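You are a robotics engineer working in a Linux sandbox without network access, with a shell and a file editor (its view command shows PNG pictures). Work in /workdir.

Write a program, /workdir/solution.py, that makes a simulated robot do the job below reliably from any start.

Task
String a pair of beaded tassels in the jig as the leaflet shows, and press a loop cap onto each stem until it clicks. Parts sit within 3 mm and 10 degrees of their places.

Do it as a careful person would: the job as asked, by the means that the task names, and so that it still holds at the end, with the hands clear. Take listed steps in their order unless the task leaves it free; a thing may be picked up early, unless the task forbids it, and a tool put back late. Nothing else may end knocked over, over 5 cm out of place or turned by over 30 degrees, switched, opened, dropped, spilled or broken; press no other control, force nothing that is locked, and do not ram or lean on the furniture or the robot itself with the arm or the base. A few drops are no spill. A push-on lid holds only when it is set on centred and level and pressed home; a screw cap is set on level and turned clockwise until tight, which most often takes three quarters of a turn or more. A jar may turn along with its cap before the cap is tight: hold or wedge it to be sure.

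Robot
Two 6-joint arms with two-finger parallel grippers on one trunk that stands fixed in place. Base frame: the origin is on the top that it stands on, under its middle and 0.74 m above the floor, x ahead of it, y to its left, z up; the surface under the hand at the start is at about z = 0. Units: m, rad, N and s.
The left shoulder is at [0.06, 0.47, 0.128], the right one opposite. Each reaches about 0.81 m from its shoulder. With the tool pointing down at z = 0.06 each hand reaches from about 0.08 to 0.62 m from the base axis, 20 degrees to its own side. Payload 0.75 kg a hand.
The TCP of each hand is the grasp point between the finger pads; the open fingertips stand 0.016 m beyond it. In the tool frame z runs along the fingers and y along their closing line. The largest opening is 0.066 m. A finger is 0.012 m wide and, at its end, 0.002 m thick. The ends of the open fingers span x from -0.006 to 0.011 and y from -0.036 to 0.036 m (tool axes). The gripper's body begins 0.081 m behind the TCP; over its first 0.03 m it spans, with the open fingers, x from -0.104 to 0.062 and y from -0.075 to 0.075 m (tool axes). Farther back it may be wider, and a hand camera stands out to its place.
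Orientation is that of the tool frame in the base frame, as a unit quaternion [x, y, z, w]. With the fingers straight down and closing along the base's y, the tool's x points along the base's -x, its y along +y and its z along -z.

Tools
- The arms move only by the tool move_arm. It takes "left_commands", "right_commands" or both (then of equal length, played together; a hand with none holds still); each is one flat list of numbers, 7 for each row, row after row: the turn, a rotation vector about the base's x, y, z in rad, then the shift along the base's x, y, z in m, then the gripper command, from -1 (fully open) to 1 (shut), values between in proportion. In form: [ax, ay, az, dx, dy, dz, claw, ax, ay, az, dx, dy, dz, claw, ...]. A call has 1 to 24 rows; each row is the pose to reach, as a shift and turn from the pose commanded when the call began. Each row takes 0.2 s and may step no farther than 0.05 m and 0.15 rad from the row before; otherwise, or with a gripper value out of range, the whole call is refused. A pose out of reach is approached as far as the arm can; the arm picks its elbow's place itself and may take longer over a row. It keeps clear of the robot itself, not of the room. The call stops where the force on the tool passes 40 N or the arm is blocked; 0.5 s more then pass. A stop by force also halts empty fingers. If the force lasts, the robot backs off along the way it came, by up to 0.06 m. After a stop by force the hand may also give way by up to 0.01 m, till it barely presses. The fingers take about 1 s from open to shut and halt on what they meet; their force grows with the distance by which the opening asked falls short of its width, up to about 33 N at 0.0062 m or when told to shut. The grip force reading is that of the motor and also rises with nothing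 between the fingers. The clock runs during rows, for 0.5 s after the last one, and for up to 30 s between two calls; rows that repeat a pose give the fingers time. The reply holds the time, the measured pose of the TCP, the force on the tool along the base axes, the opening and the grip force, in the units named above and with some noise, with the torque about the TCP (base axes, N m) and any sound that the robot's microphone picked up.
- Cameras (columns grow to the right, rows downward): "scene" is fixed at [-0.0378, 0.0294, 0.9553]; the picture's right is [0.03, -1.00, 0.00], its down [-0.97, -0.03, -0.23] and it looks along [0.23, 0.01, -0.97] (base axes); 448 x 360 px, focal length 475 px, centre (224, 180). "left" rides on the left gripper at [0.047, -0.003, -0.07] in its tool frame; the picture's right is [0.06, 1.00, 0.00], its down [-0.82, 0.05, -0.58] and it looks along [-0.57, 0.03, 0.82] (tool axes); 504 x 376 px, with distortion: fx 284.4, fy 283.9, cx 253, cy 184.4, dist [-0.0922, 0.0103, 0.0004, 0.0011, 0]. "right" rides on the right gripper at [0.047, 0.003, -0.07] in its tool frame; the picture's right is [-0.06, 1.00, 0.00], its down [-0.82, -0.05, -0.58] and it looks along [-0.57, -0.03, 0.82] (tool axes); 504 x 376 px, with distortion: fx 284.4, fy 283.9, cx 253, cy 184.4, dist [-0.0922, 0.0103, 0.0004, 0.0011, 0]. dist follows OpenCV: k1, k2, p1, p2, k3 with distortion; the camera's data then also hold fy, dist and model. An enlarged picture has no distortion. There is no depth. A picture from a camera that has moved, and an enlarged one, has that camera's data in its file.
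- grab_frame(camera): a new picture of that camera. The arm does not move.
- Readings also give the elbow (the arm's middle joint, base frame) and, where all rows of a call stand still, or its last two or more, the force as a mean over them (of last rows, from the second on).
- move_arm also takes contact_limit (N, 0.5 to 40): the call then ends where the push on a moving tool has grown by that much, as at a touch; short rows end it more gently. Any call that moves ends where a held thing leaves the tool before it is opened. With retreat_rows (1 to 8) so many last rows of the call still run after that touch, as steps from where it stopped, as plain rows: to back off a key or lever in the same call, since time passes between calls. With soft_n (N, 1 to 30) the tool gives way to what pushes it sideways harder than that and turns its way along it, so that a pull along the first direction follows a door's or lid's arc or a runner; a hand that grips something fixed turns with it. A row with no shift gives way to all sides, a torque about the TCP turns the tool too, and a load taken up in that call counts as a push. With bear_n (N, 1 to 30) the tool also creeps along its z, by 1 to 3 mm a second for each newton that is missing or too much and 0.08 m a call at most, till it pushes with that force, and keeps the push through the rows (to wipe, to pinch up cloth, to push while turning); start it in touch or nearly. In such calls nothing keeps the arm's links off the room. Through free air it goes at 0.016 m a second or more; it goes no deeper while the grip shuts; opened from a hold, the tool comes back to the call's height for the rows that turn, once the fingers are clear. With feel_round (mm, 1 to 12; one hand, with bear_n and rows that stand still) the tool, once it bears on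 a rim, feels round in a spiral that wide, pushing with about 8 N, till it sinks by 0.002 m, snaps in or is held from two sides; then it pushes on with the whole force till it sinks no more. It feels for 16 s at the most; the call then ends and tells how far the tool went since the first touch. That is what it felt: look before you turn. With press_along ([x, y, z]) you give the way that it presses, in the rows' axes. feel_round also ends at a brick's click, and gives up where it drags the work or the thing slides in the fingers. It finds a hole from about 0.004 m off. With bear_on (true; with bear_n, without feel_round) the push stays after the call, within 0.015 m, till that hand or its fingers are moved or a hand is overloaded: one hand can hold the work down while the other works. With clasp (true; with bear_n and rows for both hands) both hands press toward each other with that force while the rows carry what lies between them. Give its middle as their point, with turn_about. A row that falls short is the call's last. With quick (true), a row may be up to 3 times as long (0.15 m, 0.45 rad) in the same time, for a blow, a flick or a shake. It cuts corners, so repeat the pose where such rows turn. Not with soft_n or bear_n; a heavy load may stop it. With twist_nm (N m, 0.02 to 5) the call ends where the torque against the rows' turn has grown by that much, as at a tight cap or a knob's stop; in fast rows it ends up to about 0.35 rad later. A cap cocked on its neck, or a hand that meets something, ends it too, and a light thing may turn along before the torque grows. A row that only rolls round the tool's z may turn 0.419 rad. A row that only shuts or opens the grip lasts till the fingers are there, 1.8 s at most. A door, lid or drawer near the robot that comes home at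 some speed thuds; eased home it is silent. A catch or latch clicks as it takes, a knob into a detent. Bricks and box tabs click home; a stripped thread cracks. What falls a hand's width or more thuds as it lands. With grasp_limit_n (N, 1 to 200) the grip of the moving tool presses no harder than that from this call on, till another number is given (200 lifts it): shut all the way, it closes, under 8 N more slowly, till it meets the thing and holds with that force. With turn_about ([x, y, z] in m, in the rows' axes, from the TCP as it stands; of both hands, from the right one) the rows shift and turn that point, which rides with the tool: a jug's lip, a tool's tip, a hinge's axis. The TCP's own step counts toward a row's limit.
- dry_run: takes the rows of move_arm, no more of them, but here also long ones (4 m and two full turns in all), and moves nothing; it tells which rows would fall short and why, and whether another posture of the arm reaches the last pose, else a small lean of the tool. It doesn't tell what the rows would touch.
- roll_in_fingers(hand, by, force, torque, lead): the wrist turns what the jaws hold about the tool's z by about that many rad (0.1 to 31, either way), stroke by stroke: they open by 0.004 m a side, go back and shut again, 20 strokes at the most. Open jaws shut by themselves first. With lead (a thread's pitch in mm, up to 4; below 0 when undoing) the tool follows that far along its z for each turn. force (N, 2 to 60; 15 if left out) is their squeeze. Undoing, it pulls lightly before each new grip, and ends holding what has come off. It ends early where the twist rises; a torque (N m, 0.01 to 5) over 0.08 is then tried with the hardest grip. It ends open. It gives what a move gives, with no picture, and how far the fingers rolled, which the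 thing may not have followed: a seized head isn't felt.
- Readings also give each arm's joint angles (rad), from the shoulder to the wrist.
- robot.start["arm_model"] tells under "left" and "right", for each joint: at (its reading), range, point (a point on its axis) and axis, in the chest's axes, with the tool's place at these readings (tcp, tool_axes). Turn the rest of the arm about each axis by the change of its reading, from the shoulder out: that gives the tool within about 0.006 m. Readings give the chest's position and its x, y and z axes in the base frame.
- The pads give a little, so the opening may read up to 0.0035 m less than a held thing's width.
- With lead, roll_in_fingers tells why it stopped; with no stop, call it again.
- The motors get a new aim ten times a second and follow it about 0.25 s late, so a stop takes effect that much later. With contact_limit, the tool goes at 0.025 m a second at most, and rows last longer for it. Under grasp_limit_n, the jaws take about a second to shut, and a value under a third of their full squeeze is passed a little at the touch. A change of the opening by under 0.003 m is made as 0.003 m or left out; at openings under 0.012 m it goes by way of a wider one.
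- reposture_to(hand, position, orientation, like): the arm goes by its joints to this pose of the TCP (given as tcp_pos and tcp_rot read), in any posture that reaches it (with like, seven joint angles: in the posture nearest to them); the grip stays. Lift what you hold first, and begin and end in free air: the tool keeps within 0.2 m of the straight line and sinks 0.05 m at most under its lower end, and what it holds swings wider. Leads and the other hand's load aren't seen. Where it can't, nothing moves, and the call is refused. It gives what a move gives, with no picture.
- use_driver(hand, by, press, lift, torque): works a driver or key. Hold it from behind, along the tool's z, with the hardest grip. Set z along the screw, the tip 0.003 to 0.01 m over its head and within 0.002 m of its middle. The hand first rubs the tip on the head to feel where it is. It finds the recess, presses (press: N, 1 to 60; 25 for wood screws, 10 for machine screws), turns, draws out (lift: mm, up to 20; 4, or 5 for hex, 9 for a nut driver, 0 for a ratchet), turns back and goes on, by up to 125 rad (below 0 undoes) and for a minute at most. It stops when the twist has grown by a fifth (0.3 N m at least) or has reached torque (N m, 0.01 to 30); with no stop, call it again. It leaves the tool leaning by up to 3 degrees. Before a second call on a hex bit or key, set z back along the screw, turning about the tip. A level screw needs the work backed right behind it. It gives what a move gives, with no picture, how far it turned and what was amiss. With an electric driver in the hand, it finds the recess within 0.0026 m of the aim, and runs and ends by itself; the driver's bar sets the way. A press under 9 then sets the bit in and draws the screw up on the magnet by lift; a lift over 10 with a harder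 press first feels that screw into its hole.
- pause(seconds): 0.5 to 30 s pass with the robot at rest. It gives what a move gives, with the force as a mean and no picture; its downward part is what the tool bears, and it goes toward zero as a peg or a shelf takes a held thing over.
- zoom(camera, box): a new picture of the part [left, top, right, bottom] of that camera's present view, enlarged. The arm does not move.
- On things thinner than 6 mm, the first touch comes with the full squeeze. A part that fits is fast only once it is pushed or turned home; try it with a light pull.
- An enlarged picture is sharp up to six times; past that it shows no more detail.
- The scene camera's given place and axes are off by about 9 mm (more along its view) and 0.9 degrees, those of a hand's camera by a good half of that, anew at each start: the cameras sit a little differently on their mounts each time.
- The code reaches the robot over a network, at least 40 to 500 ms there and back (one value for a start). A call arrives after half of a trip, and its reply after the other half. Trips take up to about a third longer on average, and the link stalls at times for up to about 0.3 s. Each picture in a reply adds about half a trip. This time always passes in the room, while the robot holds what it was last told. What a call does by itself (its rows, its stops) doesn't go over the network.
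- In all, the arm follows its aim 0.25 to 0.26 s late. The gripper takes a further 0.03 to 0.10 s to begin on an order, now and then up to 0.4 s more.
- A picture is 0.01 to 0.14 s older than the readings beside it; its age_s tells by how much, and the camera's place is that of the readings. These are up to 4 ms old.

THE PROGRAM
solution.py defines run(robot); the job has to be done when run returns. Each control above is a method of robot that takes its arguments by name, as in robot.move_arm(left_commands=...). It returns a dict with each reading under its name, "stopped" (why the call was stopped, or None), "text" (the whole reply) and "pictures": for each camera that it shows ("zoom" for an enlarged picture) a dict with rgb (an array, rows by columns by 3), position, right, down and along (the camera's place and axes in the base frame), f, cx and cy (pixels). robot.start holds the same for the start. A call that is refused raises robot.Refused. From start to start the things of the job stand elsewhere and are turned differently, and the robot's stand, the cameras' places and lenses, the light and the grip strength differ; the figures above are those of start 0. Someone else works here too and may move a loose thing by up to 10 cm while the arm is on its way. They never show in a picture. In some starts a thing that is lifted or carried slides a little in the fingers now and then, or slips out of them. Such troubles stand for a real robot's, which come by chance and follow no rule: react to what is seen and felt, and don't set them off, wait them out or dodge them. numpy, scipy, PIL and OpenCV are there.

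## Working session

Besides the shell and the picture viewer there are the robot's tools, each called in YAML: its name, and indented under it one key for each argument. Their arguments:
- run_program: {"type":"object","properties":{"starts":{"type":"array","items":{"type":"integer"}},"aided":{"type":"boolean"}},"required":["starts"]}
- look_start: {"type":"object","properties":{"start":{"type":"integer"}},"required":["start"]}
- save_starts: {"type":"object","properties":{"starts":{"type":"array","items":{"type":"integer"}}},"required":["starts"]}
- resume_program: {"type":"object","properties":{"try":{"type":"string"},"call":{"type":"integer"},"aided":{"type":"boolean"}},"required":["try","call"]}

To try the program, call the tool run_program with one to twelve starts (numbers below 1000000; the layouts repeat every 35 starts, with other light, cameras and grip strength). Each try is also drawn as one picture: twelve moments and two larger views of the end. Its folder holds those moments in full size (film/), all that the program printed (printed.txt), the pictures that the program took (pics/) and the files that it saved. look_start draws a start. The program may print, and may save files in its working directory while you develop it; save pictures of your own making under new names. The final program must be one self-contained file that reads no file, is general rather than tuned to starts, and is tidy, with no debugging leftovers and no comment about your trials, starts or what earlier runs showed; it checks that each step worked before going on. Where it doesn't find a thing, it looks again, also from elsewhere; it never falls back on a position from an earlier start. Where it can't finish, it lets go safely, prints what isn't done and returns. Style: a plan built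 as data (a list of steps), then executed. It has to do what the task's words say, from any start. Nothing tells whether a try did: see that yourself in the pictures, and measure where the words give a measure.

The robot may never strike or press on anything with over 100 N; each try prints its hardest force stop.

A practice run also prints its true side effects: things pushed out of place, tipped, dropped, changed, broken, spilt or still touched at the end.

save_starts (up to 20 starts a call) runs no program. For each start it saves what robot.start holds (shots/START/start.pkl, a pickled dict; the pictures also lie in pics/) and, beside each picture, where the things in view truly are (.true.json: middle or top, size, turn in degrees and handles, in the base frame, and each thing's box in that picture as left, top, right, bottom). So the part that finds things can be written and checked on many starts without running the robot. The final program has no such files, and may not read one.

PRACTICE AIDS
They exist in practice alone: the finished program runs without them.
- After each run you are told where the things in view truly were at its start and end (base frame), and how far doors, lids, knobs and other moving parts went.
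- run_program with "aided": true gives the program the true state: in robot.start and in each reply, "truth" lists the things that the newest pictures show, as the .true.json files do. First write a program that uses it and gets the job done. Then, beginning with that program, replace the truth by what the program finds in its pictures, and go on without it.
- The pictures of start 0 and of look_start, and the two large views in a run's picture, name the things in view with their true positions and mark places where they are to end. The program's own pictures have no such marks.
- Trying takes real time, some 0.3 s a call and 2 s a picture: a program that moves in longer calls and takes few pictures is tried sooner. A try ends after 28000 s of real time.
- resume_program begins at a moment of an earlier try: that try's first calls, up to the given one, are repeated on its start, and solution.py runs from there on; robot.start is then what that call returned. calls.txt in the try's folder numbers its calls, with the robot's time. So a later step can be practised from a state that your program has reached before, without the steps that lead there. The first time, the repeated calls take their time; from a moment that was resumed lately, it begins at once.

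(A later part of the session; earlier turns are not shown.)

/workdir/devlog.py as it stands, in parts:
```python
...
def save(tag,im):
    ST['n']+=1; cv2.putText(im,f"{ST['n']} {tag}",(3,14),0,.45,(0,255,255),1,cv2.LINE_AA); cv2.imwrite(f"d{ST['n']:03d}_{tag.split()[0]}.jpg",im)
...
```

run_program:
  starts: [222,223,224,225,226,227,228,229,230,231,232,233]

```text
start 222: the program ran to its end; ended at 815 s after 554 calls; force stops 0; side effects: none; picture: runs/043_start222/film.png
truly, at the start (base frame, m): tassel jig middle [0.299, 0.013, 0.021], turned -143.0 degrees; pink tassel middle [0.359, 0.261, 0.09], turned 90.0 degrees; brass bell cap middle [0.311, 0.276, 0.016], turned 7.0 degrees; pink silk ball middle [0.359, 0.205, 0.02], turned 90.0 degrees; stone spacer middle [0.247, 0.205, 0.013], turned 90.0 degrees; green drum bead middle [0.257, 0.067, 0.01], turned -138.0 degrees; stone spacer middle [0.359, 0.149, 0.013], turned 90.0 degrees; pearl bead middle [0.176, 0.23, 0.007], turned 4.0 degrees; pink tassel middle [0.359, -0.281, 0.09], turned 90.0 degrees; brass bell cap middle [0.303, -0.281, 0.016], turned 90.0 degrees; pink silk ball middle [0.238, -0.127, 0.012], turned -11.0 degrees; stone spacer middle [0.301, -0.132, 0.005], turned -150.0 degrees; green drum bead middle [0.241, -0.324, 0.01], turned 0.0 degrees; stone spacer middle [0.359, -0.169, 0.013], turned 90.0 degrees; pearl bead middle [0.406, -0.233, 0.008], turned -85.0 degrees; brass loop cap middle [0.299, 0.099, 0.006], turned -80.0 degrees
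truly, at the end (base frame, m): tassel jig middle [0.299, 0.013, 0.021], turned -143.0 degrees; pink tassel middle [0.339, 0.043, 0.096], turned 97.0 degrees; brass bell cap middle [0.339, 0.043, 0.084], turned 27.0 degrees; pink silk ball middle [0.339, 0.044, 0.103], turned 63.0 degrees; stone spacer middle [0.339, 0.043, 0.119], turned 46.0 degrees; green drum bead middle [0.339, 0.043, 0.135], turned -64.0 degrees; stone spacer middle [0.34, 0.043, 0.15], turned 136.0 degrees; pearl bead middle [0.339, 0.043, 0.162], turned -44.0 degrees; pink tassel middle [0.259, -0.017, 0.096], turned -162.0 degrees; brass bell cap middle [0.259, -0.016, 0.084], turned 167.0 degrees; pink silk ball middle [0.259, -0.016, 0.103], turned 96.0 degrees; stone spacer middle [0.26, -0.016, 0.15], turned -62.0 degrees; green drum bead middle [0.259, -0.017, 0.135], turned 168.0 degrees; stone spacer middle [0.259, -0.017, 0.119], turned 168.0 degrees; pearl bead middle [0.26, -0.016, 0.162], turned -91.0 degrees; brass loop cap middle [0.339, 0.043, 0.182], turned -142.0 degrees
Both tassels are strung and both caps have clicked.

start 223: the program ran to its end; ended at 807 s after 518 calls; force stops 0; side effects: none; picture: runs/043_start223/film.png
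truly, at the start (base frame, m): tassel jig middle [0.248, -0.012, 0.021], turned 133.0 degrees; pink tassel middle [0.359, 0.261, 0.09], turned 90.0 degrees; brass bell cap middle [0.314, 0.251, 0.016], turned -170.0 degrees; pink silk ball middle [0.359, 0.205, 0.02], turned 90.0 degrees; stone spacer middle [0.225, 0.24, 0.013], turned -157.0 degrees; green drum bead middle [0.244, 0.28, 0.019], turned 62.0 degrees; stone spacer middle [0.359, 0.149, 0.013], turned 90.0 degrees; pearl bead middle [0.303, 0.205, 0.015], turned 90.0 degrees; pink tassel middle [0.359, -0.281, 0.09], turned 90.0 degrees; brass bell cap middle [0.299, -0.297, 0.016], turned -27.0 degrees; pink silk ball middle [0.247, -0.225, 0.02], turned 90.0 degrees; stone spacer middle [0.247, -0.169, 0.013], turned 90.0 degrees; green drum bead middle [0.385, -0.227, 0.019], turned 131.0 degrees; stone spacer middle [0.211, -0.281, 0.005], turned -162.0 degrees; pearl bead middle [0.249, -0.305, 0.015], turned -18.0 degrees; brass loop cap middle [0.252, 0.124, 0.015], turned -159.0 degrees
truly, at the end (base frame, m): tassel jig middle [0.248, -0.012, 0.021], turned 133.0 degrees; pink tassel middle [0.213, 0.024, 0.096], turned 56.0 degrees; brass bell cap middle [0.213, 0.025, 0.084], turned 147.0 degrees; pink silk ball middle [0.213, 0.025, 0.103], turned 17.0 degrees; stone spacer middle [0.214, 0.024, 0.119], turned -169.0 degrees; green drum bead middle [0.213, 0.024, 0.135], turned 46.0 degrees; stone spacer middle [0.214, 0.024, 0.15], turned 59.0 degrees; pearl bead middle [0.213, 0.024, 0.162], turned 73.0 degrees; pink tassel middle [0.282, -0.048, 0.096], turned 137.0 degrees; brass bell cap middle [0.282, -0.049, 0.084], turned -9.0 degrees; pink silk ball middle [0.283, -0.049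, 0.103], turned 141.0 degrees; stone spacer middle [0.283, -0.048, 0.15], turned 92.0 degrees; green drum bead middle [0.283, -0.048, 0.135], turned 163.0 degrees; stone spacer middle [0.283, -0.048, 0.119], turned -147.0 degrees; pearl bead middle [0.282, -0.048, 0.162], turned 16.0 degrees; brass loop cap middle [0.213, 0.024, 0.182], turned 134.0 degrees
Both tassels are strung and both caps have clicked.

start 224: the program ran to its end; ended at 1031 s after 647 calls; force stops 0; side effects: none; picture: runs/043_start224/film.png
truly, at the start (base frame, m): tassel jig middle [0.253, -0.076, 0.021], turned -86.0 degrees; pink tassel middle [0.359, 0.211, 0.09], turned 90.0 degrees; brass bell cap middle [0.273, 0.231, 0.016], turned 179.0 degrees; pink silk ball middle [0.372, 0.032, 0.012], turned -25.0 degrees; stone spacer middle [0.23, 0.169, 0.013], turned 72.0 degrees; green drum bead middle [0.204, 0.223, 0.01], turned -90.0 degrees; stone spacer middle [0.385, 0.117, 0.013], turned -64.0 degrees; pearl bead middle [0.303, 0.155, 0.015], turned 90.0 degrees; pink tassel middle [0.359, -0.331, 0.09], turned 90.0 degrees; brass bell cap middle [0.303, -0.331, 0.016], turned 90.0 degrees; pink silk ball middle [0.247, -0.275, 0.02], turned 90.0 degrees; stone spacer middle [0.285, -0.273, 0.013], turned 92.0 degrees; green drum bead middle [0.381, -0.283, 0.019], turned -42.0 degrees; stone spacer middle [0.395, -0.187, 0.005], turned -9.0 degrees; brass loop cap middle [0.286, 0.056, 0.007], turned -146.0 degrees; brass loop cap middle [0.237, -0.309, 0.015], turned 57.0 degrees
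truly, at the end (base frame, m): tassel jig middle [0.253, -0.076, 0.021], turned -86.0 degrees; pink tassel middle [0.249, -0.026, 0.096], turned 74.0 degrees; brass bell cap middle [0.25, -0.027, 0.084], turned -138.0 degrees; pink silk ball middle [0.25, -0.026, 0.103], turned -96.0 degrees; stone spacer middle [0.249, -0.026, 0.119], turned 84.0 degrees; green drum bead middle [0.25, -0.026, 0.135], turned -109.0 degrees; stone spacer middle [0.25, -0.026, 0.15], turned 53.0 degrees; pearl bead middle [0.25, -0.026, 0.162], turned 73.0 degrees; pink tassel middle [0.256, -0.127, 0.096], turned 137.0 degrees; brass bell cap middle [0.256, -0.126, 0.084], turned 128.0 degrees; pink silk ball middle [0.256, -0.127, 0.103], turned 109.0 degrees; stone spacer middle [0.256, -0.127, 0.119], turned 119.0 degrees; green drum bead middle [0.256, -0.126, 0.135], turned -12.0 degrees; stone spacer middle [0.256, -0.126, 0.15], turned 6.0 degrees; pearl bead middle [0.256, -0.127, 0.162], turned -174.0 degrees; brass loop cap middle [0.249, -0.026, 0.183], turned 94.0 degrees
Both tassels are strung and both caps have clicked.

start 225: the program ran to its end; ended at 855 s after 555 calls; force stops 0; side effects: none; picture: runs/043_start225/film.png
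truly, at the start (base frame, m): tassel jig middle [0.249, 0.102, 0.021], turned 38.0 degrees; pink tassel middle [0.359, 0.361, 0.09], turned 90.0 degrees; brass bell cap middle [0.283, 0.36, 0.016], turned -98.0 degrees; pink silk ball middle [0.373, 0.314, 0.02], turned 42.0 degrees; stone spacer middle [0.294, 0.321, 0.013], turned -177.0 degrees; green drum bead middle [0.26, 0.288, 0.019], turned -105.0 degrees; stone spacer middle [0.393, 0.243, 0.008], turned 97.0 degrees; pink tassel middle [0.36, -0.183, 0.09], turned 90.0 degrees; brass bell cap middle [0.291, -0.216, 0.013], turned 122.0 degrees; pink silk ball middle [0.248, -0.127, 0.02], turned 90.0 degrees; stone spacer middle [0.249, -0.071, 0.013], turned 90.0 degrees; green drum bead middle [0.42, -0.075, 0.011], turned -63.0 degrees; stone spacer middle [0.347, -0.057, 0.013], turned 114.0 degrees; pearl bead middle [0.227, -0.227, 0.008], turned 147.0 degrees; brass loop cap middle [0.202, 0.371, 0.007], turned 138.0 degrees; brass loop cap middle [0.297, -0.157, 0.015], turned -98.0 degrees
truly, at the end (base frame, m): tassel jig middle [0.249, 0.102, 0.021], turned 38.0 degrees; pink tassel middle [0.288, 0.133, 0.096], turned 60.0 degrees; brass bell cap middle [0.288, 0.134, 0.084], turned -135.0 degrees; pink silk ball middle [0.288, 0.133, 0.103], turned 21.0 degrees; stone spacer middle [0.288, 0.134, 0.119], turned 151.0 degrees; green drum bead middle [0.288, 0.134, 0.135], turned -125.0 degrees; stone spacer middle [0.288, 0.134, 0.15], turned 86.0 degrees; pearl bead middle [0.288, 0.133, 0.162], turned 170.0 degrees; pink tassel middle [0.209, 0.071, 0.096], turned 158.0 degrees; brass bell cap middle [0.21, 0.071, 0.084], turned -123.0 degrees; pink silk ball middle [0.21, 0.071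, 0.103], turned -125.0 degrees; stone spacer middle [0.21, 0.071, 0.119], turned -7.0 degrees; green drum bead middle [0.21, 0.071, 0.135], turned -18.0 degrees; stone spacer middle [0.21, 0.071, 0.15], turned -124.0 degrees; pearl bead middle [0.21, 0.071, 0.162], turned 135.0 degrees; brass loop cap middle [0.288, 0.133, 0.182], turned -142.0 degrees
Trouble on the left stem: a move was halted (left hand out of reach, approached as far as the arm can: row 1 (row 1: the arm would meet the robot's body; short by 0.006 m and 0.017 rad)).
Trouble on the left stem: a move was halted (left hand out of reach, approached as far as the arm can: row 1 (row 1: the arm would meet the robot's body; short by 0.006 m and 0.0 rad)).
Both tassels are strung and both caps have clicked.

start 226: the program ran to its end; ended at 847 s after 549 calls; force stops 0; side effects: none; picture: runs/043_start226/film.png
truly, at the start (base frame, m): tassel jig middle [0.321, -0.06, 0.021], turned 179.0 degrees; pink tassel middle [0.359, 0.261, 0.09], turned 90.0 degrees; brass bell cap middle [0.303, 0.261, 0.016], turned 90.0 degrees; pink silk ball middle [0.197, 0.328, 0.012], turned 76.0 degrees; stone spacer middle [0.247, 0.205, 0.013], turned 90.0 degrees; green drum bead middle [0.266, 0.278, 0.019], turned 81.0 degrees; stone spacer middle [0.359, 0.149, 0.013], turned 90.0 degrees; pearl bead middle [0.136, 0.23, 0.007], turned 115.0 degrees; pink tassel middle [0.359, -0.281, 0.09], turned 90.0 degrees; brass bell cap middle [0.303, -0.281, 0.016], turned 90.0 degrees; pink silk ball middle [0.233, -0.223, 0.02], turned 87.0 degrees; stone spacer middle [0.309, -0.21, 0.013], turned -175.0 degrees; green drum bead middle [0.375, -0.188, 0.019], turned 8.0 degrees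; stone spacer middle [0.388, -0.133, 0.005], turned 125.0 degrees; pearl bead middle [0.247, -0.281, 0.015], turned 90.0 degrees; brass loop cap middle [0.233, 0.115, 0.01], turned -108.0 degrees
truly, at the end (base frame, m): tassel jig middle [0.321, -0.06, 0.021], turned 179.0 degrees; pink tassel middle [0.27, -0.059, 0.096], turned 66.0 degrees; brass bell cap middle [0.27, -0.059, 0.084], turned -24.0 degrees; pink silk ball middle [0.27, -0.058, 0.103], turned -77.0 degrees; stone spacer middle [0.27, -0.059, 0.119], turned 114.0 degrees; green drum bead middle [0.27, -0.058, 0.135], turned 149.0 degrees; stone spacer middle [0.27, -0.058, 0.15], turned 98.0 degrees; pearl bead middle [0.27, -0.059, 0.162], turned 2.0 degrees; pink tassel middle [0.371, -0.061, 0.096], turned 90.0 degrees; brass bell cap middle [0.371, -0.06, 0.084], turned 30.0 degrees; pink silk ball middle [0.371, -0.06, 0.103], turned 133.0 degrees; green drum bead middle [0.371, -0.06, 0.135], turned 8.0 degrees; stone spacer middle [0.371, -0.06, 0.15], turned 80.0 degrees; pearl bead middle [0.371, -0.06, 0.162], turned 90.0 degrees; brass loop cap middle [0.271, -0.059, 0.183], turned 178.0 degrees; brass loop cap middle [0.371, -0.061, 0.182], turned 179.0 degrees
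Both tassels are strung and both caps have clicked.

start 227: the program ran to its end; ended at 830 s after 554 calls; force stops 0; side effects: none; picture: runs/043_start227/film.png
truly, at the start (base frame, m): tassel jig middle [0.206, -0.021, 0.021], turned 33.0 degrees; pink tassel middle [0.309, 0.261, 0.09], turned 90.0 degrees; brass bell cap middle [0.253, 0.261, 0.016], turned 90.0 degrees; pink silk ball middle [0.309, 0.205, 0.02], turned 90.0 degrees; stone spacer middle [0.215, 0.241, 0.013], turned -70.0 degrees; green drum bead middle [0.258, 0.098, 0.011], turned -11.0 degrees; stone spacer middle [0.313, 0.11, 0.005], turned -173.0 degrees; pink tassel middle [0.309, -0.281, 0.09], turned 90.0 degrees; brass bell cap middle [0.253, -0.281, 0.016], turned 90.0 degrees; pink silk ball middle [0.219, -0.232, 0.02], turned 150.0 degrees; stone spacer middle [0.291, -0.222, 0.013], turned 128.0 degrees; green drum bead middle [0.395, -0.235, 0.01], turned 73.0 degrees; stone spacer middle [0.323, -0.132, 0.005], turned 96.0 degrees; pearl bead middle [0.171, -0.184, 0.015], turned 71.0 degrees; brass loop cap middle [0.165, 0.159, 0.011], turned -169.0 degrees; brass loop cap middle [0.231, -0.125, 0.007], turned -175.0 degrees
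truly, at the end (base frame, m): tassel jig middle [0.206, -0.021, 0.021], turned 33.0 degrees; pink tassel middle [0.248, 0.006, 0.096], turned 46.0 degrees; brass bell cap middle [0.248, 0.006, 0.084], turned 77.0 degrees; pink silk ball middle [0.247, 0.006, 0.103], turned 66.0 degrees; stone spacer middle [0.247, 0.007, 0.119], turned -92.0 degrees; green drum bead middle [0.248, 0.006, 0.135], turned -9.0 degrees; stone spacer middle [0.248, 0.007, 0.15], turned 174.0 degrees; pearl bead middle [0.248, 0.007, 0.162], turned -6.0 degrees; pink tassel middle [0.164, -0.048, 0.096], turned 172.0 degrees; brass bell cap middle [0.164, -0.048, 0.084], turned 114.0 degrees; pink silk ball middle [0.164, -0.047, 0.103], turned 146.0 degrees; stone spacer middle [0.164, -0.048, 0.119], turned 160.0 degrees; green drum bead middle [0.163, -0.048, 0.135], turned 68.0 degrees; stone spacer middle [0.163, -0.048, 0.15], turned 115.0 degrees; pearl bead middle [0.163, -0.048, 0.162], turned 88.0 degrees; brass loop cap middle [0.248, 0.006, 0.182], turned -147.0 degrees
Both tassels are strung and both caps have clicked.

start 228: the program ran to its end; ended at 827 s after 534 calls; force stops 0; side effects: none; picture: runs/043_start228/film.png
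truly, at the start (base frame, m): tassel jig middle [0.192, 0.069, 0.021], turned 29.0 degrees; pink tassel middle [0.309, 0.361, 0.09], turned 90.0 degrees; brass bell cap middle [0.189, 0.234, 0.016], turned -33.0 degrees; pink silk ball middle [0.309, 0.305, 0.02], turned 90.0 degrees; stone spacer middle [0.197, 0.322, 0.013], turned -66.0 degrees; green drum bead middle [0.197, 0.361, 0.019], turned 90.0 degrees; stone spacer middle [0.309, 0.249, 0.013], turned 90.0 degrees; pink tassel middle [0.309, -0.181, 0.09], turned 90.0 degrees; brass bell cap middle [0.253, -0.181, 0.016], turned 90.0 degrees; pink silk ball middle [0.197, -0.125, 0.02], turned 90.0 degrees; green drum bead middle [0.153, -0.076, 0.01], turned 91.0 degrees; stone spacer middle [0.322, -0.12, 0.013], turned 91.0 degrees; pearl bead middle [0.19, -0.237, 0.007], turned -102.0 degrees; brass loop cap middle [0.253, -0.125, 0.02], turned 90.0 degrees; yellow t-shirt middle [0.322, -0.394, 0.009], its own corners (two of the hem, then the upper outer ends) [[0.388, -0.273, 0.002], [0.381, -0.275, 0.016], [0.459, -0.375, 0.009], [0.468, -0.385, 0.01]], the middle of its top edge [0.226, -0.297, 0.023], 32% lying open; bead board middle [0.253, 0.305, 0.008], turned -90.0 degrees
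truly, at the end (base frame, m): tassel jig middle [0.192, 0.069, 0.021], turned 29.0 degrees; pink tassel middle [0.236, 0.093, 0.096], turned 44.0 degrees; brass bell cap middle [0.236, 0.093, 0.084], turned -31.0 degrees; pink silk ball middle [0.236, 0.093, 0.103], turned 77.0 degrees; stone spacer middle [0.236, 0.093, 0.119], turned -82.0 degrees; green drum bead middle [0.236, 0.093, 0.135], turned 74.0 degrees; stone spacer middle [0.236, 0.093, 0.15], turned 67.0 degrees; pearl bead middle [0.236, 0.093, 0.162], turned 18.0 degrees; pink tassel middle [0.149, 0.045, 0.096], turned 175.0 degrees; brass bell cap middle [0.149, 0.045, 0.084], turned 15.0 degrees; pink silk ball middle [0.149, 0.046, 0.103], turned -31.0 degrees; stone spacer middle [0.149, 0.046, 0.15], turned 15.0 degrees; green drum bead middle [0.149, 0.046, 0.135], turned -77.0 degrees; stone spacer middle [0.149, 0.045, 0.119], turned -10.0 degrees; pearl bead middle [0.149, 0.045, 0.162], turned -176.0 degrees; brass loop cap middle [0.236, 0.093, 0.182], turned 29.0 degrees
Both tassels are strung and both caps have clicked.

start 229: the program ran to its end; ended at 799 s after 551 calls; force stops 0; side effects: none; picture: runs/043_start229/film.png
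truly, at the start (base frame, m): tassel jig middle [0.272, 0.024, 0.021], turned 65.0 degrees; pink tassel middle [0.309, 0.311, 0.09], turned 90.0 degrees; brass bell cap middle [0.253, 0.311, 0.016], turned 90.0 degrees; pink silk ball middle [0.311, 0.185, 0.02], turned 11.0 degrees; stone spacer middle [0.197, 0.255, 0.013], turned 90.0 degrees; stone spacer middle [0.161, 0.197, 0.005], turned 70.0 degrees; pearl bead middle [0.253, 0.255, 0.015], turned 90.0 degrees; pink tassel middle [0.309, -0.231, 0.09], turned 90.0 degrees; brass bell cap middle [0.253, -0.231, 0.016], turned 90.0 degrees; pink silk ball middle [0.197, -0.175, 0.02], turned 90.0 degrees; stone spacer middle [0.197, -0.119, 0.013], turned 90.0 degrees; green drum bead middle [0.309, -0.175, 0.019], turned 90.0 degrees; stone spacer middle [0.342, -0.129, 0.009], turned 56.0 degrees; pearl bead middle [0.197, -0.231, 0.015], turned 90.0 degrees; brass loop cap middle [0.197, 0.199, 0.02], turned 90.0 degrees; brass loop cap middle [0.266, -0.16, 0.015], turned 85.0 degrees
truly, at the end (base frame, m): tassel jig middle [0.272, 0.024, 0.021], turned 65.0 degrees; pink tassel middle [0.294, 0.07, 0.096], turned 80.0 degrees; brass bell cap middle [0.293, 0.07, 0.084], turned 74.0 degrees; pink silk ball middle [0.294, 0.071, 0.103], turned 3.0 degrees; stone spacer middle [0.295, 0.07, 0.119], turned 82.0 degrees; green drum bead middle [0.295, 0.07, 0.135], turned 82.0 degrees; stone spacer middle [0.294, 0.069, 0.15], turned 76.0 degrees; pearl bead middle [0.294, 0.07, 0.162], turned 82.0 degrees; pink tassel middle [0.25, -0.022, 0.096], turned 178.0 degrees; brass bell cap middle [0.25, -0.022, 0.084], turned 143.0 degrees; pink silk ball middle [0.25, -0.022, 0.103], turned 99.0 degrees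; stone spacer middle [0.25, -0.021, 0.119], turned 141.0 degrees; green drum bead middle [0.25, -0.021, 0.135], turned 177.0 degrees; stone spacer middle [0.25, -0.021, 0.15], turned 144.0 degrees; pearl bead middle [0.25, -0.021, 0.162], turned 95.0 degrees; brass loop cap middle [0.294, 0.07, 0.182], turned 65.0 degrees
Both tassels are strung and both caps have clicked.

start 230: the program ran to its end; ended at 992 s after 553 calls; force stops 0; side effects: none; picture: runs/043_start230/film.png
truly, at the start (base frame, m): tassel jig middle [0.236, 0.058, 0.021], turned 174.0 degrees; pink tassel middle [0.359, 0.361, 0.09], turned 90.0 degrees; brass bell cap middle [0.239, 0.26, 0.016], turned 33.0 degrees; pink silk ball middle [0.359, 0.305, 0.02], turned 90.0 degrees; stone spacer middle [0.272, 0.317, 0.013], turned -127.0 degrees; green drum bead middle [0.276, 0.387, 0.019], turned 32.0 degrees; stone spacer middle [0.373, 0.24, 0.013], turned 138.0 degrees; pink tassel middle [0.359, -0.181, 0.09], turned 90.0 degrees; brass bell cap middle [0.303, -0.181, 0.016], turned 90.0 degrees; pink silk ball middle [0.229, -0.103, 0.02], turned 9.0 degrees; stone spacer middle [0.232, -0.032, 0.009], turned 2.0 degrees; green drum bead middle [0.359, -0.125, 0.019], turned 90.0 degrees; stone spacer middle [0.393, -0.093, 0.008], turned -100.0 degrees; pearl bead middle [0.247, -0.181, 0.015], turned 90.0 degrees; brass loop cap middle [0.309, 0.199, 0.007], turned -73.0 degrees; brass loop cap middle [0.275, -0.027, 0.007], turned 9.0 degrees
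truly, at the end (base frame, m): tassel jig middle [0.236, 0.058, 0.021], turned 174.0 degrees; pink tassel middle [0.186, 0.062, 0.096], turned -23.0 degrees; brass bell cap middle [0.185, 0.062, 0.084], turned -25.0 degrees; pink silk ball middle [0.186, 0.062, 0.103], turned 18.0 degrees; stone spacer middle [0.186, 0.062, 0.119], turned 169.0 degrees; green drum bead middle [0.185, 0.062, 0.135], turned -51.0 degrees; stone spacer middle [0.186, 0.062, 0.15], turned 48.0 degrees; pearl bead middle [0.186, 0.062, 0.162], turned -158.0 degrees; pink tassel middle [0.286, 0.053, 0.096], turned 136.0 degrees; brass bell cap middle [0.286, 0.053, 0.084], turned -20.0 degrees; pink silk ball middle [0.286, 0.054, 0.103], turned 31.0 degrees; stone spacer middle [0.286, 0.053, 0.15], turned 85.0 degrees; green drum bead middle [0.286, 0.053, 0.135], turned 74.0 degrees; stone spacer middle [0.286, 0.053, 0.119], turned -53.0 degrees; pearl bead middle [0.286, 0.054, 0.162], turned -6.0 degrees; brass loop cap middle [0.186, 0.063, 0.183], turned -5.0 degrees
Trouble on the right stem: there is no way to string the loop cap as it is held.
Both tassels are strung and both caps have clicked.

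start 231: the program ran to its end; ended at 881 s after 530 calls; force stops 0; side effects: none; picture: runs/043_start231/film.png
truly, at the start (base frame, m): tassel jig middle [0.186, 0.035, 0.021], turned -146.0 degrees; pink tassel middle [0.309, 0.311, 0.09], turned 90.0 degrees; brass bell cap middle [0.253, 0.311, 0.016], turned 90.0 degrees; pink silk ball middle [0.309, 0.255, 0.02], turned 90.0 degrees; green drum bead middle [0.268, 0.246, 0.019], turned -168.0 degrees; stone spacer middle [0.316, 0.162, 0.009], turned -2.0 degrees; pearl bead middle [0.162, 0.3, 0.007], turned -148.0 degrees; pink tassel middle [0.309, -0.231, 0.09], turned 90.0 degrees; brass bell cap middle [0.252, -0.256, 0.016], turned 131.0 degrees; pink silk ball middle [0.225, -0.177, 0.02], turned 25.0 degrees; stone spacer middle [0.197, -0.119, 0.013], turned 90.0 degrees; green drum bead middle [0.309, -0.175, 0.019], turned 90.0 degrees; stone spacer middle [0.325, -0.087, 0.009], turned 54.0 degrees; pearl bead middle [0.193, -0.25, 0.015], turned -67.0 degrees; brass loop cap middle [0.304, 0.215, 0.015], turned 38.0 degrees; brass loop cap middle [0.203, -0.081, 0.007], turned -115.0 degrees
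truly, at the end (base frame, m): tassel jig middle [0.186, 0.035, 0.021], turned -146.0 degrees; pink tassel middle [0.228, 0.063, 0.096], turned 60.0 degrees; brass bell cap middle [0.228, 0.063, 0.084], turned 76.0 degrees; pink silk ball middle [0.228, 0.063, 0.103], turned 47.0 degrees; stone spacer middle [0.228, 0.063, 0.119], turned 89.0 degrees; green drum bead middle [0.228, 0.063, 0.135], turned 177.0 degrees; stone spacer middle [0.228, 0.062, 0.15], turned -48.0 degrees; pearl bead middle [0.227, 0.063, 0.162], turned -155.0 degrees; pink tassel middle [0.145, 0.007, 0.096], turned 20.0 degrees; brass bell cap middle [0.145, 0.007, 0.084], turned 74.0 degrees; pink silk ball middle [0.145, 0.007, 0.103], turned -8.0 degrees; stone spacer middle [0.145, 0.007, 0.119], turned 82.0 degrees; green drum bead middle [0.145, 0.007, 0.135], turned 60.0 degrees; stone spacer middle [0.144, 0.007, 0.15], turned 93.0 degrees; pearl bead middle [0.145, 0.008, 0.162], turned -86.0 degrees; brass loop cap middle [0.228, 0.063, 0.182], turned -146.0 degrees
Both tassels are strung and both caps have clicked.

start 232: the program ran to its end; ended at 1224 s after 739 calls; force stops 0; side effects: none; picture: runs/043_start232/film.png
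truly, at the start (base frame, m): tassel jig middle [0.291, 0.064, 0.021], turned 19.0 degrees; pink tassel middle [0.359, 0.361, 0.09], turned 90.0 degrees; brass bell cap middle [0.233, 0.3, 0.016], turned 160.0 degrees; pink silk ball middle [0.382, 0.318, 0.02], turned 1.0 degrees; stone spacer middle [0.213, 0.346, 0.008], turned 83.0 degrees; green drum bead middle [0.243, 0.196, 0.01], turned -12.0 degrees; pink tassel middle [0.359, -0.181, 0.09], turned 90.0 degrees; brass bell cap middle [0.303, -0.181, 0.016], turned 90.0 degrees; pink silk ball middle [0.247, -0.125, 0.02], turned 90.0 degrees; stone spacer middle [0.328, -0.032, 0.005], turned -150.0 degrees; green drum bead middle [0.423, -0.127, 0.011], turned -132.0 degrees; stone spacer middle [0.359, -0.069, 0.013], turned 90.0 degrees; pearl bead middle [0.247, -0.181, 0.015], turned 90.0 degrees; brass loop cap middle [0.341, 0.258, 0.015], turned -78.0 degrees; brass loop cap middle [0.281, -0.114, 0.015], turned 99.0 degrees; red drum bead middle [0.303, -0.069, 0.019], turned 90.0 degrees
truly, at the end (base frame, m): tassel jig middle [0.291, 0.064, 0.021], turned 19.0 degrees; pink tassel middle [0.338, 0.08, 0.096], turned 40.0 degrees; brass bell cap middle [0.338, 0.08, 0.084], turned -162.0 degrees; pink silk ball middle [0.338, 0.081, 0.103], turned 73.0 degrees; stone spacer middle [0.339, 0.08, 0.15], turned 66.0 degrees; green drum bead middle [0.339, 0.08, 0.135], turned 165.0 degrees; stone spacer middle [0.338, 0.081, 0.119], turned -179.0 degrees; pearl bead middle [0.339, 0.08, 0.162], turned -111.0 degrees; pink tassel middle [0.244, 0.048, 0.096], turned 168.0 degrees; brass bell cap middle [0.244, 0.049, 0.084], turned 4.0 degrees; pink silk ball middle [0.244, 0.048, 0.103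], turned -180.0 degrees; stone spacer middle [0.244, 0.048, 0.15], turned 3.0 degrees; green drum bead middle [0.244, 0.049, 0.135], turned -69.0 degrees; stone spacer middle [0.244, 0.048, 0.119], turned 3.0 degrees; pearl bead middle [0.244, 0.048, 0.162], turned 137.0 degrees; brass loop cap middle [0.338, 0.08, 0.182], turned -161.0 degrees
Trouble on the left stem: a move was halted (left hand out of reach, approached as far as the arm can: row 8 (row 8: joint 5 at its end (1 is at the shoulder); short by 0.003 m and 0.0 rad)).
Both tassels are strung and both caps have clicked.

start 233: the program ran to its end; ended at 1277 s after 680 calls; force stops 0; side effects: none; picture: runs/043_start233/film.png
truly, at the start (base frame, m): tassel jig middle [0.248, 0.037, 0.021], turned 146.0 degrees; pink tassel middle [0.309, 0.311, 0.09], turned 90.0 degrees; pink silk ball middle [0.309, 0.255, 0.02], turned 90.0 degrees; stone spacer middle [0.075, 0.287, 0.005], turned -136.0 degrees; green drum bead middle [0.206, 0.249, 0.019], turned 79.0 degrees; stone spacer middle [0.335, 0.187, 0.013], turned 15.0 degrees; pearl bead middle [0.175, 0.288, 0.015], turned 123.0 degrees; pink tassel middle [0.309, -0.231, 0.09], turned 90.0 degrees; brass bell cap middle [0.253, -0.25, 0.016], turned -74.0 degrees; pink silk ball middle [0.197, -0.175, 0.02], turned 90.0 degrees; stone spacer middle [0.204, -0.098, 0.013], turned 141.0 degrees; green drum bead middle [0.318, -0.13, 0.019], turned 44.0 degrees; stone spacer middle [0.321, -0.087, 0.009], turned -146.0 degrees; pearl bead middle [0.33, -0.178, 0.015], turned 126.0 degrees; brass loop cap middle [0.185, 0.162, 0.01], turned -90.0 degrees; brass loop cap middle [0.242, -0.156, 0.015], turned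 179.0 degrees
truly, at the end (base frame, m): tassel jig middle [0.248, 0.037, 0.021], turned 146.0 degrees; pink tassel middle [0.207, 0.064, 0.096], turned 72.0 degrees; brass bell cap middle [0.207, 0.064, 0.084], turned 76.0 degrees; pink silk ball middle [0.206, 0.064, 0.103], turned 85.0 degrees; stone spacer middle [0.207, 0.064, 0.15], turned -93.0 degrees; green drum bead middle [0.207, 0.064, 0.135], turned 74.0 degrees; stone spacer middle [0.207, 0.064, 0.119], turned 6.0 degrees; pearl bead middle [0.207, 0.064, 0.162], turned 123.0 degrees; pink tassel middle [0.29, 0.01, 0.096], turned 120.0 degrees; brass bell cap middle [0.29, 0.01, 0.084], turned -64.0 degrees; pink silk ball middle [0.29, 0.009, 0.103], turned 52.0 degrees; stone spacer middle [0.29, 0.01, 0.119], turned 122.0 degrees; green drum bead middle [0.29, 0.009, 0.135], turned 100.0 degrees; stone spacer middle [0.29, 0.009, 0.15], turned -93.0 degrees; pearl bead middle [0.289, 0.01, 0.162], turned -101.0 degrees; brass loop cap middle [0.207, 0.065, 0.183], turned 146.0 degrees
Trouble on the left stem: a move was halted (left hand out of reach, approached as far as the arm can: row 1 (row 1: the arm would meet the robot's body; short by 0.021 m and 0.122 rad)).
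Trouble on the left stem: a move was halted (left hand out of reach, approached as far as the arm can: row 1 (row 1: the arm would meet the robot's body; short by 0.007 m and 0.122 rad)).
Trouble on the left stem: a move was halted (left hand out of reach, approached as far as the arm can: row 1 (row 1: the arm would meet the robot's body; short by 0.016 m and 0.087 rad)).
Trouble on the left stem: a move was halted (left hand out of reach, approached as far as the arm can: row 1 (row 1: the arm would meet the robot's body; short by 0.024 m and 0.087 rad)).
Trouble on the left stem: a move was halted (left hand out of reach, approached as far as the arm can: row 1 (row 1: the arm would meet the robot's body; short by 0.015 m and 0.087 rad)).
Trouble on the left stem: a move was halted (left hand out of reach, approached as far as the arm can: row 1 (row 1: the arm would meet the robot's body; short by 0.025 m and 0.105 rad)).
Both tassels are strung and both caps have clicked.
```

View /workdir/runs/043_start233/film.png

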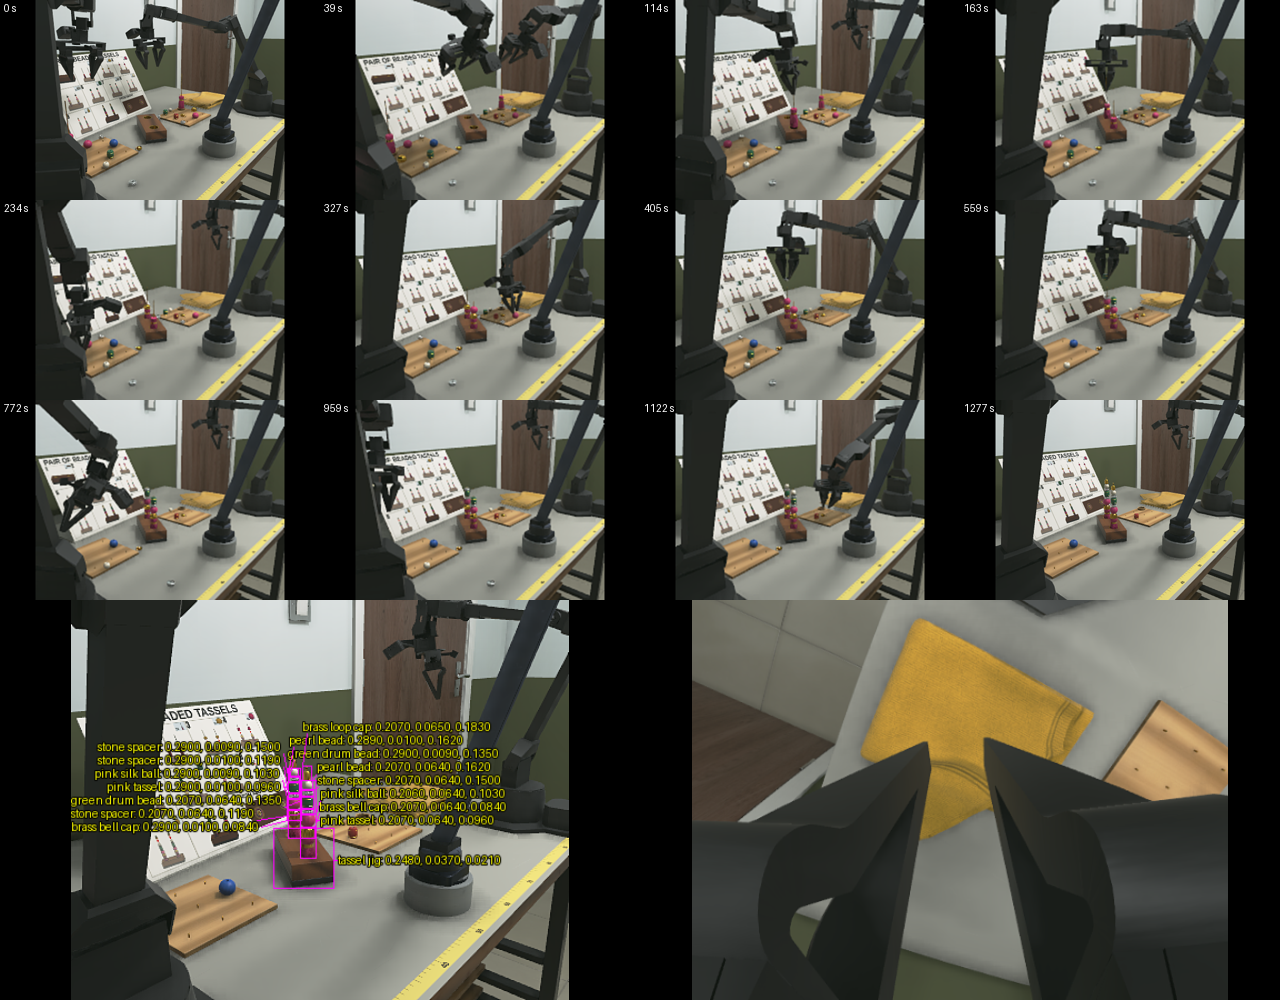

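```bash
cd /workdir && ls runs/043_start233 runs/043_start233/film | head -40
```

```text
runs/043_start233:
calls.txt
film
film.png
pics
printed.txt
solution.py

runs/043_start233/film:
00_0s.png
01_39s.png
02_114s.png
03_163s.png
04_234s.png
05_327s.png
06_405s.png
07_559s.png
08_772s.png
09_959s.png
10_1122s.png
11_1277s.png
```

```bash
cd /workdir && for s in 222 233; do ls runs/043_start$s/pics | tail -12; tail -14 runs/043_start$s/calls.txt | cut -c1-200; done; python3 -c "
from PIL import Image
print(Image.open('runs/043_start233/film/11_1277s.png').size)"; cat src/j_job.py
```

```text
577_zoom.json
577_zoom.png
580_zoom.json
580_zoom.png
584_zoom.json
584_zoom.png
585_zoom.json
585_zoom.png
589_zoom.json
589_zoom.png
599_zoom.json
599_zoom.png
541 795.2 s move_arm
542 796.7 s move_arm
543 796.8 s zoom
544 798.6 s move_arm
545 800.1 s move_arm
546 801.3 s move_arm
547 802.5 s move_arm
548 806.9 s move_arm
549 807.9 s move_arm
550 809.0 s move_arm
551 810.0 s move_arm
552 811.2 s move_arm
553 811.3 s zoom
554 814.6 s move_arm
713_zoom.json
713_zoom.png
718_zoom.json
718_zoom.png
721_zoom.json
721_zoom.png
722_zoom.json
722_zoom.png
725_zoom.json
725_zoom.png
734_zoom.json
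734_zoom.png
667 1251.7 s zoom
668 1255.2 s move_arm
669 1259.8 s move_arm
670 1260.2 s zoom
671 1262.5 s move_arm
672 1264.4 s move_arm
673 1265.7 s move_arm
674 1266.9 s move_arm
675 1268.3 s move_arm
676 1270.2 s move_arm
677 1271.5 s move_arm
678 1272.9 s move_arm
679 1273.3 s zoom
680 1277.3 s move_arm
(640, 400)


# ---------------------------------------------------------------- the job

Step = namedtuple("Step", "action kind stem words")
STRINGING = ["tassel", "bell cap", "silk ball", "stone spacer", "drum bead", "stone spacer", "pearl"]
# Each step of the leaflet is done on both stems before the next; the arm that ends one begins the next.
PLAN = [Step(string, KINDS[name], stem, f"set the {name} in place")
        for n, name in enumerate(STRINGING) for stem in ((1, 0) if n % 2 else (0, 1))]
PLAN += [Step(action, KINDS["loop cap"], stem, words) for stem in (1, 0)
         for action, words in ((string, "set the loop cap on"), (fasten, "turn the loop and press the cap home"))]


def get_bearings(arms):
    """Surveys the table, calibrates the arms on what they saw, and maps the room."""
    models, views = [arm.kinematics for arm in arms], []
    for variant in range(len(SURVEY_VARIANTS)):
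        try:
            views += survey(arms, variant)
            features, agreeing = calibrate(models, views)
            DEV('cal', agreeing)  # dev
            if min(agreeing) < 100:
                raise Trouble("too little shows in several pictures at once")
            motion = level(models, views)
            return Room(arms, views, features @ turn(motion[:3]).T + motion[3:])
        except MISHAPS as trouble:
            print(f"Looking again: {trouble}.")
    raise Trouble("the table could not be made out")


def recover(room, stem, kind):
    """Frees the hands after a mishap; tells whether the part has got to its place all the same."""
    placed = False
    for arm in room.arms:
        if is_parked(arm):
            continue
        arm.set_jaws(arm.jaws)
        at_stem = norm((arm.pose().position - stem.tip)[:2]) < 25 * MM
        rise = stem.tip[2] + (30 * MM if at_stem else 0) - arm.pose().position[2]
        if arm.is_holding():
            arm.lift(max(rise, APPROACH), 0.3)
            put_down(room, arm, arm.pose().position)
            continue
        lost, arm.load = arm.load is not None, None
        arm.set_jaws(max(arm.opening, 18 * MM, (kind.width + 10 * MM) * at_stem))
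        arm.lift(max(rise, APPROACH))
        placed = lost and at_stem and confirm(room, arm, stem, kind, SEEN)
        room.stale |= lost and not placed
    return placed


def carry_out(room, step):
    """Does a step, with some more tries after mishaps; tells whether it is done."""
    stem = room.stems[step.stem]
    for _ in range(7):
        try:
            step.action(room, stem, step.kind)
            return True
        except MISHAPS as trouble:
            print(f"Trouble on the {stem.arm.hand} stem: {trouble}.")
            DEV('TROUBLE', trouble)  # dev
        for _ in range(3):
            with contextlib.suppress(*MISHAPS):
                if recover(room, stem, step.kind):
                    return True
                break
    return False


def execute(room, plan):
    """Does the steps in their order, leaving a stem alone once one of its steps has failed; gives those not done."""
    undone = []
    for step in plan:
        DEV('STEP', room, step)  # dev
        if any(failed.stem == step.stem for failed in undone) or not carry_out(room, step):
            undone.append(step)
    with contextlib.suppress(*MISHAPS):
        empty_hands(room)
    for arm in room.arms:
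        with contextlib.suppress(*MISHAPS):
            park(room, arm)
    return undone


def run(robot):
    try:
        room = get_bearings([Arm(robot, hand) for hand in HANDS])
    except Trouble as trouble:
        print(f"Nothing is done: {trouble}.")
        return
    undone = execute(room, PLAN)
    for step in undone:
        print(f"Not done on the {HANDS[step.stem]} stem: {step.words}.")
    if not undone:
        print("Both tassels are strung and both caps have clicked.")
```

```bash
cd /workdir && cat > tmp/ends.py <<'EOF'
import sys,glob
from PIL import Image, ImageDraw
run=sys.argv[1]
dirs=sorted(glob.glob(f'runs/{run}_start*'))
W=Image.new('RGB',(4*400,3*400))
for i,d in enumerate(dirs[:12]):
    f=sorted(glob.glob(d+'/film/11_*'))[0]
    im=Image.open(f).convert('RGB')
    W.paste(im.crop((170,90,470,390)).resize((400,400),Image.LANCZOS),((i%4)*400,(i//4)*400))
    ImageDraw.Draw(W).text(((i%4)*400+4,(i//4)*400+4),d[-3:],fill=(255,0,0))
W.save('tmp/ends.png')
W=Image.new('RGB',(6*260,4*260))
k=0
for d in dirs[:12]:
    z=sorted(glob.glob(d+'/pics/*_zoom.png'),key=lambda p:int(p.split('/')[-1].split('_')[0]))
    for f in z[-2:]:
        im=Image.open(f).convert('RGB'); im.thumbnail((260,260))
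        W.paste(im,((k%6)*260,(k//6)*260)); ImageDraw.Draw(W).text(((k%6)*260+4,(k//6)*260+4),d[-3:]+' '+f.split('/')[-1],fill=(255,0,0)); k+=1
W.save('tmp/ends2.png')
EOF
python3 tmp/ends.py 043; cat src/i_cap.py
```

```text
# ---------------------------------------------------------------- the loop caps

# Where the middle of a cap's top lies when the fingertips, shut on its loop, bear on it.
TIP_SPOT = np.array([4, 0, 15.7]) * MM
LOOP_JAWS, LOOP_TOLERANCE = 18 * MM, 8 * DEG
PRESS_FORCES = (8, 14, 19, 23, 26)


def loop_error(room, cap):
    """By how much a cap has to turn for its loop to run along the jig."""
    loop, wanted = cap.axes[:, 0], room.lengthwise()
    return (np.arctan2(np.cross(loop, wanted)[2], loop @ wanted) + np.pi / 2) % np.pi - np.pi / 2


def on_loop(cap, yaw, pitch):
    """The tool's pose with the fingertips on a cap's top."""
    axes = tool_axes(yaw, pitch)
    return Pose(cap.position + UP * KINDS["loop cap"].foot - axes @ TIP_SPOT, axes)


def choose_stroke(room, stem, cap, active):
    """An arm, a yaw to take the loop at, a yaw to turn it to, and a pitch; the turn is as complete as can be."""
    error, options = loop_error(room, cap), []
    first = np.arctan2(cap.axes[1, 0], cap.axes[0, 0])
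    start, extra, share, pitch = grid([first, first + np.pi], [0, -np.pi * np.sign(error)], [1, 0.5],
                                      np.arange(-30, 31, 10) * DEG).T
    end = start + (error + extra) * share
    for arm in room.arms:
        stations = [shifted(on_loop(cap, start, pitch), UP * APPROACH)]
        stations += [on_loop(cap, yaw, pitch) for yaw in np.linspace(start, end, 6)]
        costs = pose_costs(room.obstacles(arm, [stem]), stations, LOOP_JAWS, 2 * MM)
        costs += (pitch / (12 * DEG)) ** 2 + np.abs(end - start) + 30 * (share < 1) + 3 * (arm is not active)
        options.append((costs.min(), arm, *np.c_[start, end, pitch][costs.argmin()]))
    cost, *stroke = min(options, key=lambda option: option[0])
    if not np.isfinite(cost):
        raise Trouble("there is no way to the loop")
    return stroke


def press(room, arm, stem, goal):
    """Bears down on a cap ever harder till it clicks, and eases off."""
    for force in PRESS_FORCES:
        if room.has_clicked(stem) or arm.push(goal, TIP_SPOT, -UP * force):
            break
        DEV('down', arm, goal, TIP_SPOT)  # dev
    arm.glide(goal, 0.3)


def fasten(room, stem, kind):
    """Takes a cap by its loop, turns the loop along the jig and presses the cap home."""
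    for _ in range(4):
        if stem.strung[-1] is not kind:
            string(room, stem, kind)
        arm = next((arm for arm in room.arms if not is_parked(arm)), stem.arm)
        cap = find_topmost(room, arm, stem)
        if cap is None:
            if not room.has_clicked(stem):
                stem.strung.pop()
                room.stale = True
            raise Trouble("the loop cap does not show on its stem")
        if room.has_clicked(stem) and abs(loop_error(room, cap)) < LOOP_TOLERANCE:
            return
        arm, start, end, pitch = choose_stroke(room, stem, cap, arm)
        arm.jaws = LOOP_JAWS
        travel(room, arm, shifted(on_loop(cap, start, pitch), UP * APPROACH))
        cap = find_upright(arm, LOOPED_CAP, cap.position, SEARCH_REACH, kind.colour)
        if cap is None:
            raise Trouble("the loop cap does not show from above")
        stem.tip = np.r_[cap.position[:2], stem.tip[2]]
        descend(arm, shifted(on_loop(cap, start, pitch), UP * 2.5 * MM), UP * APPROACH)
        arm.set_jaws(0, grasp_limit_n=GRIP_FORCE)
        DEV('shut', arm)  # dev
        if arm.opening < 4 * MM:
            yaws = np.linspace(start, end, 2 + int(abs(end - start) / 0.15))
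            arm.follow(list(arm.kinematics.posture(*on_loop(cap, yaws, pitch + 0 * yaws))), 0.5)
            DEV('hover', arm, on_loop(cap, end, pitch), TIP_SPOT)  # dev
            if not room.has_clicked(stem):
                press(room, arm, stem, on_loop(cap, end, pitch))
        withdraw(arm, stem, LOOP_JAWS)
    raise Trouble("the loop does not run along the jig" if room.has_clicked(stem) else "the loop cap did not click")
```

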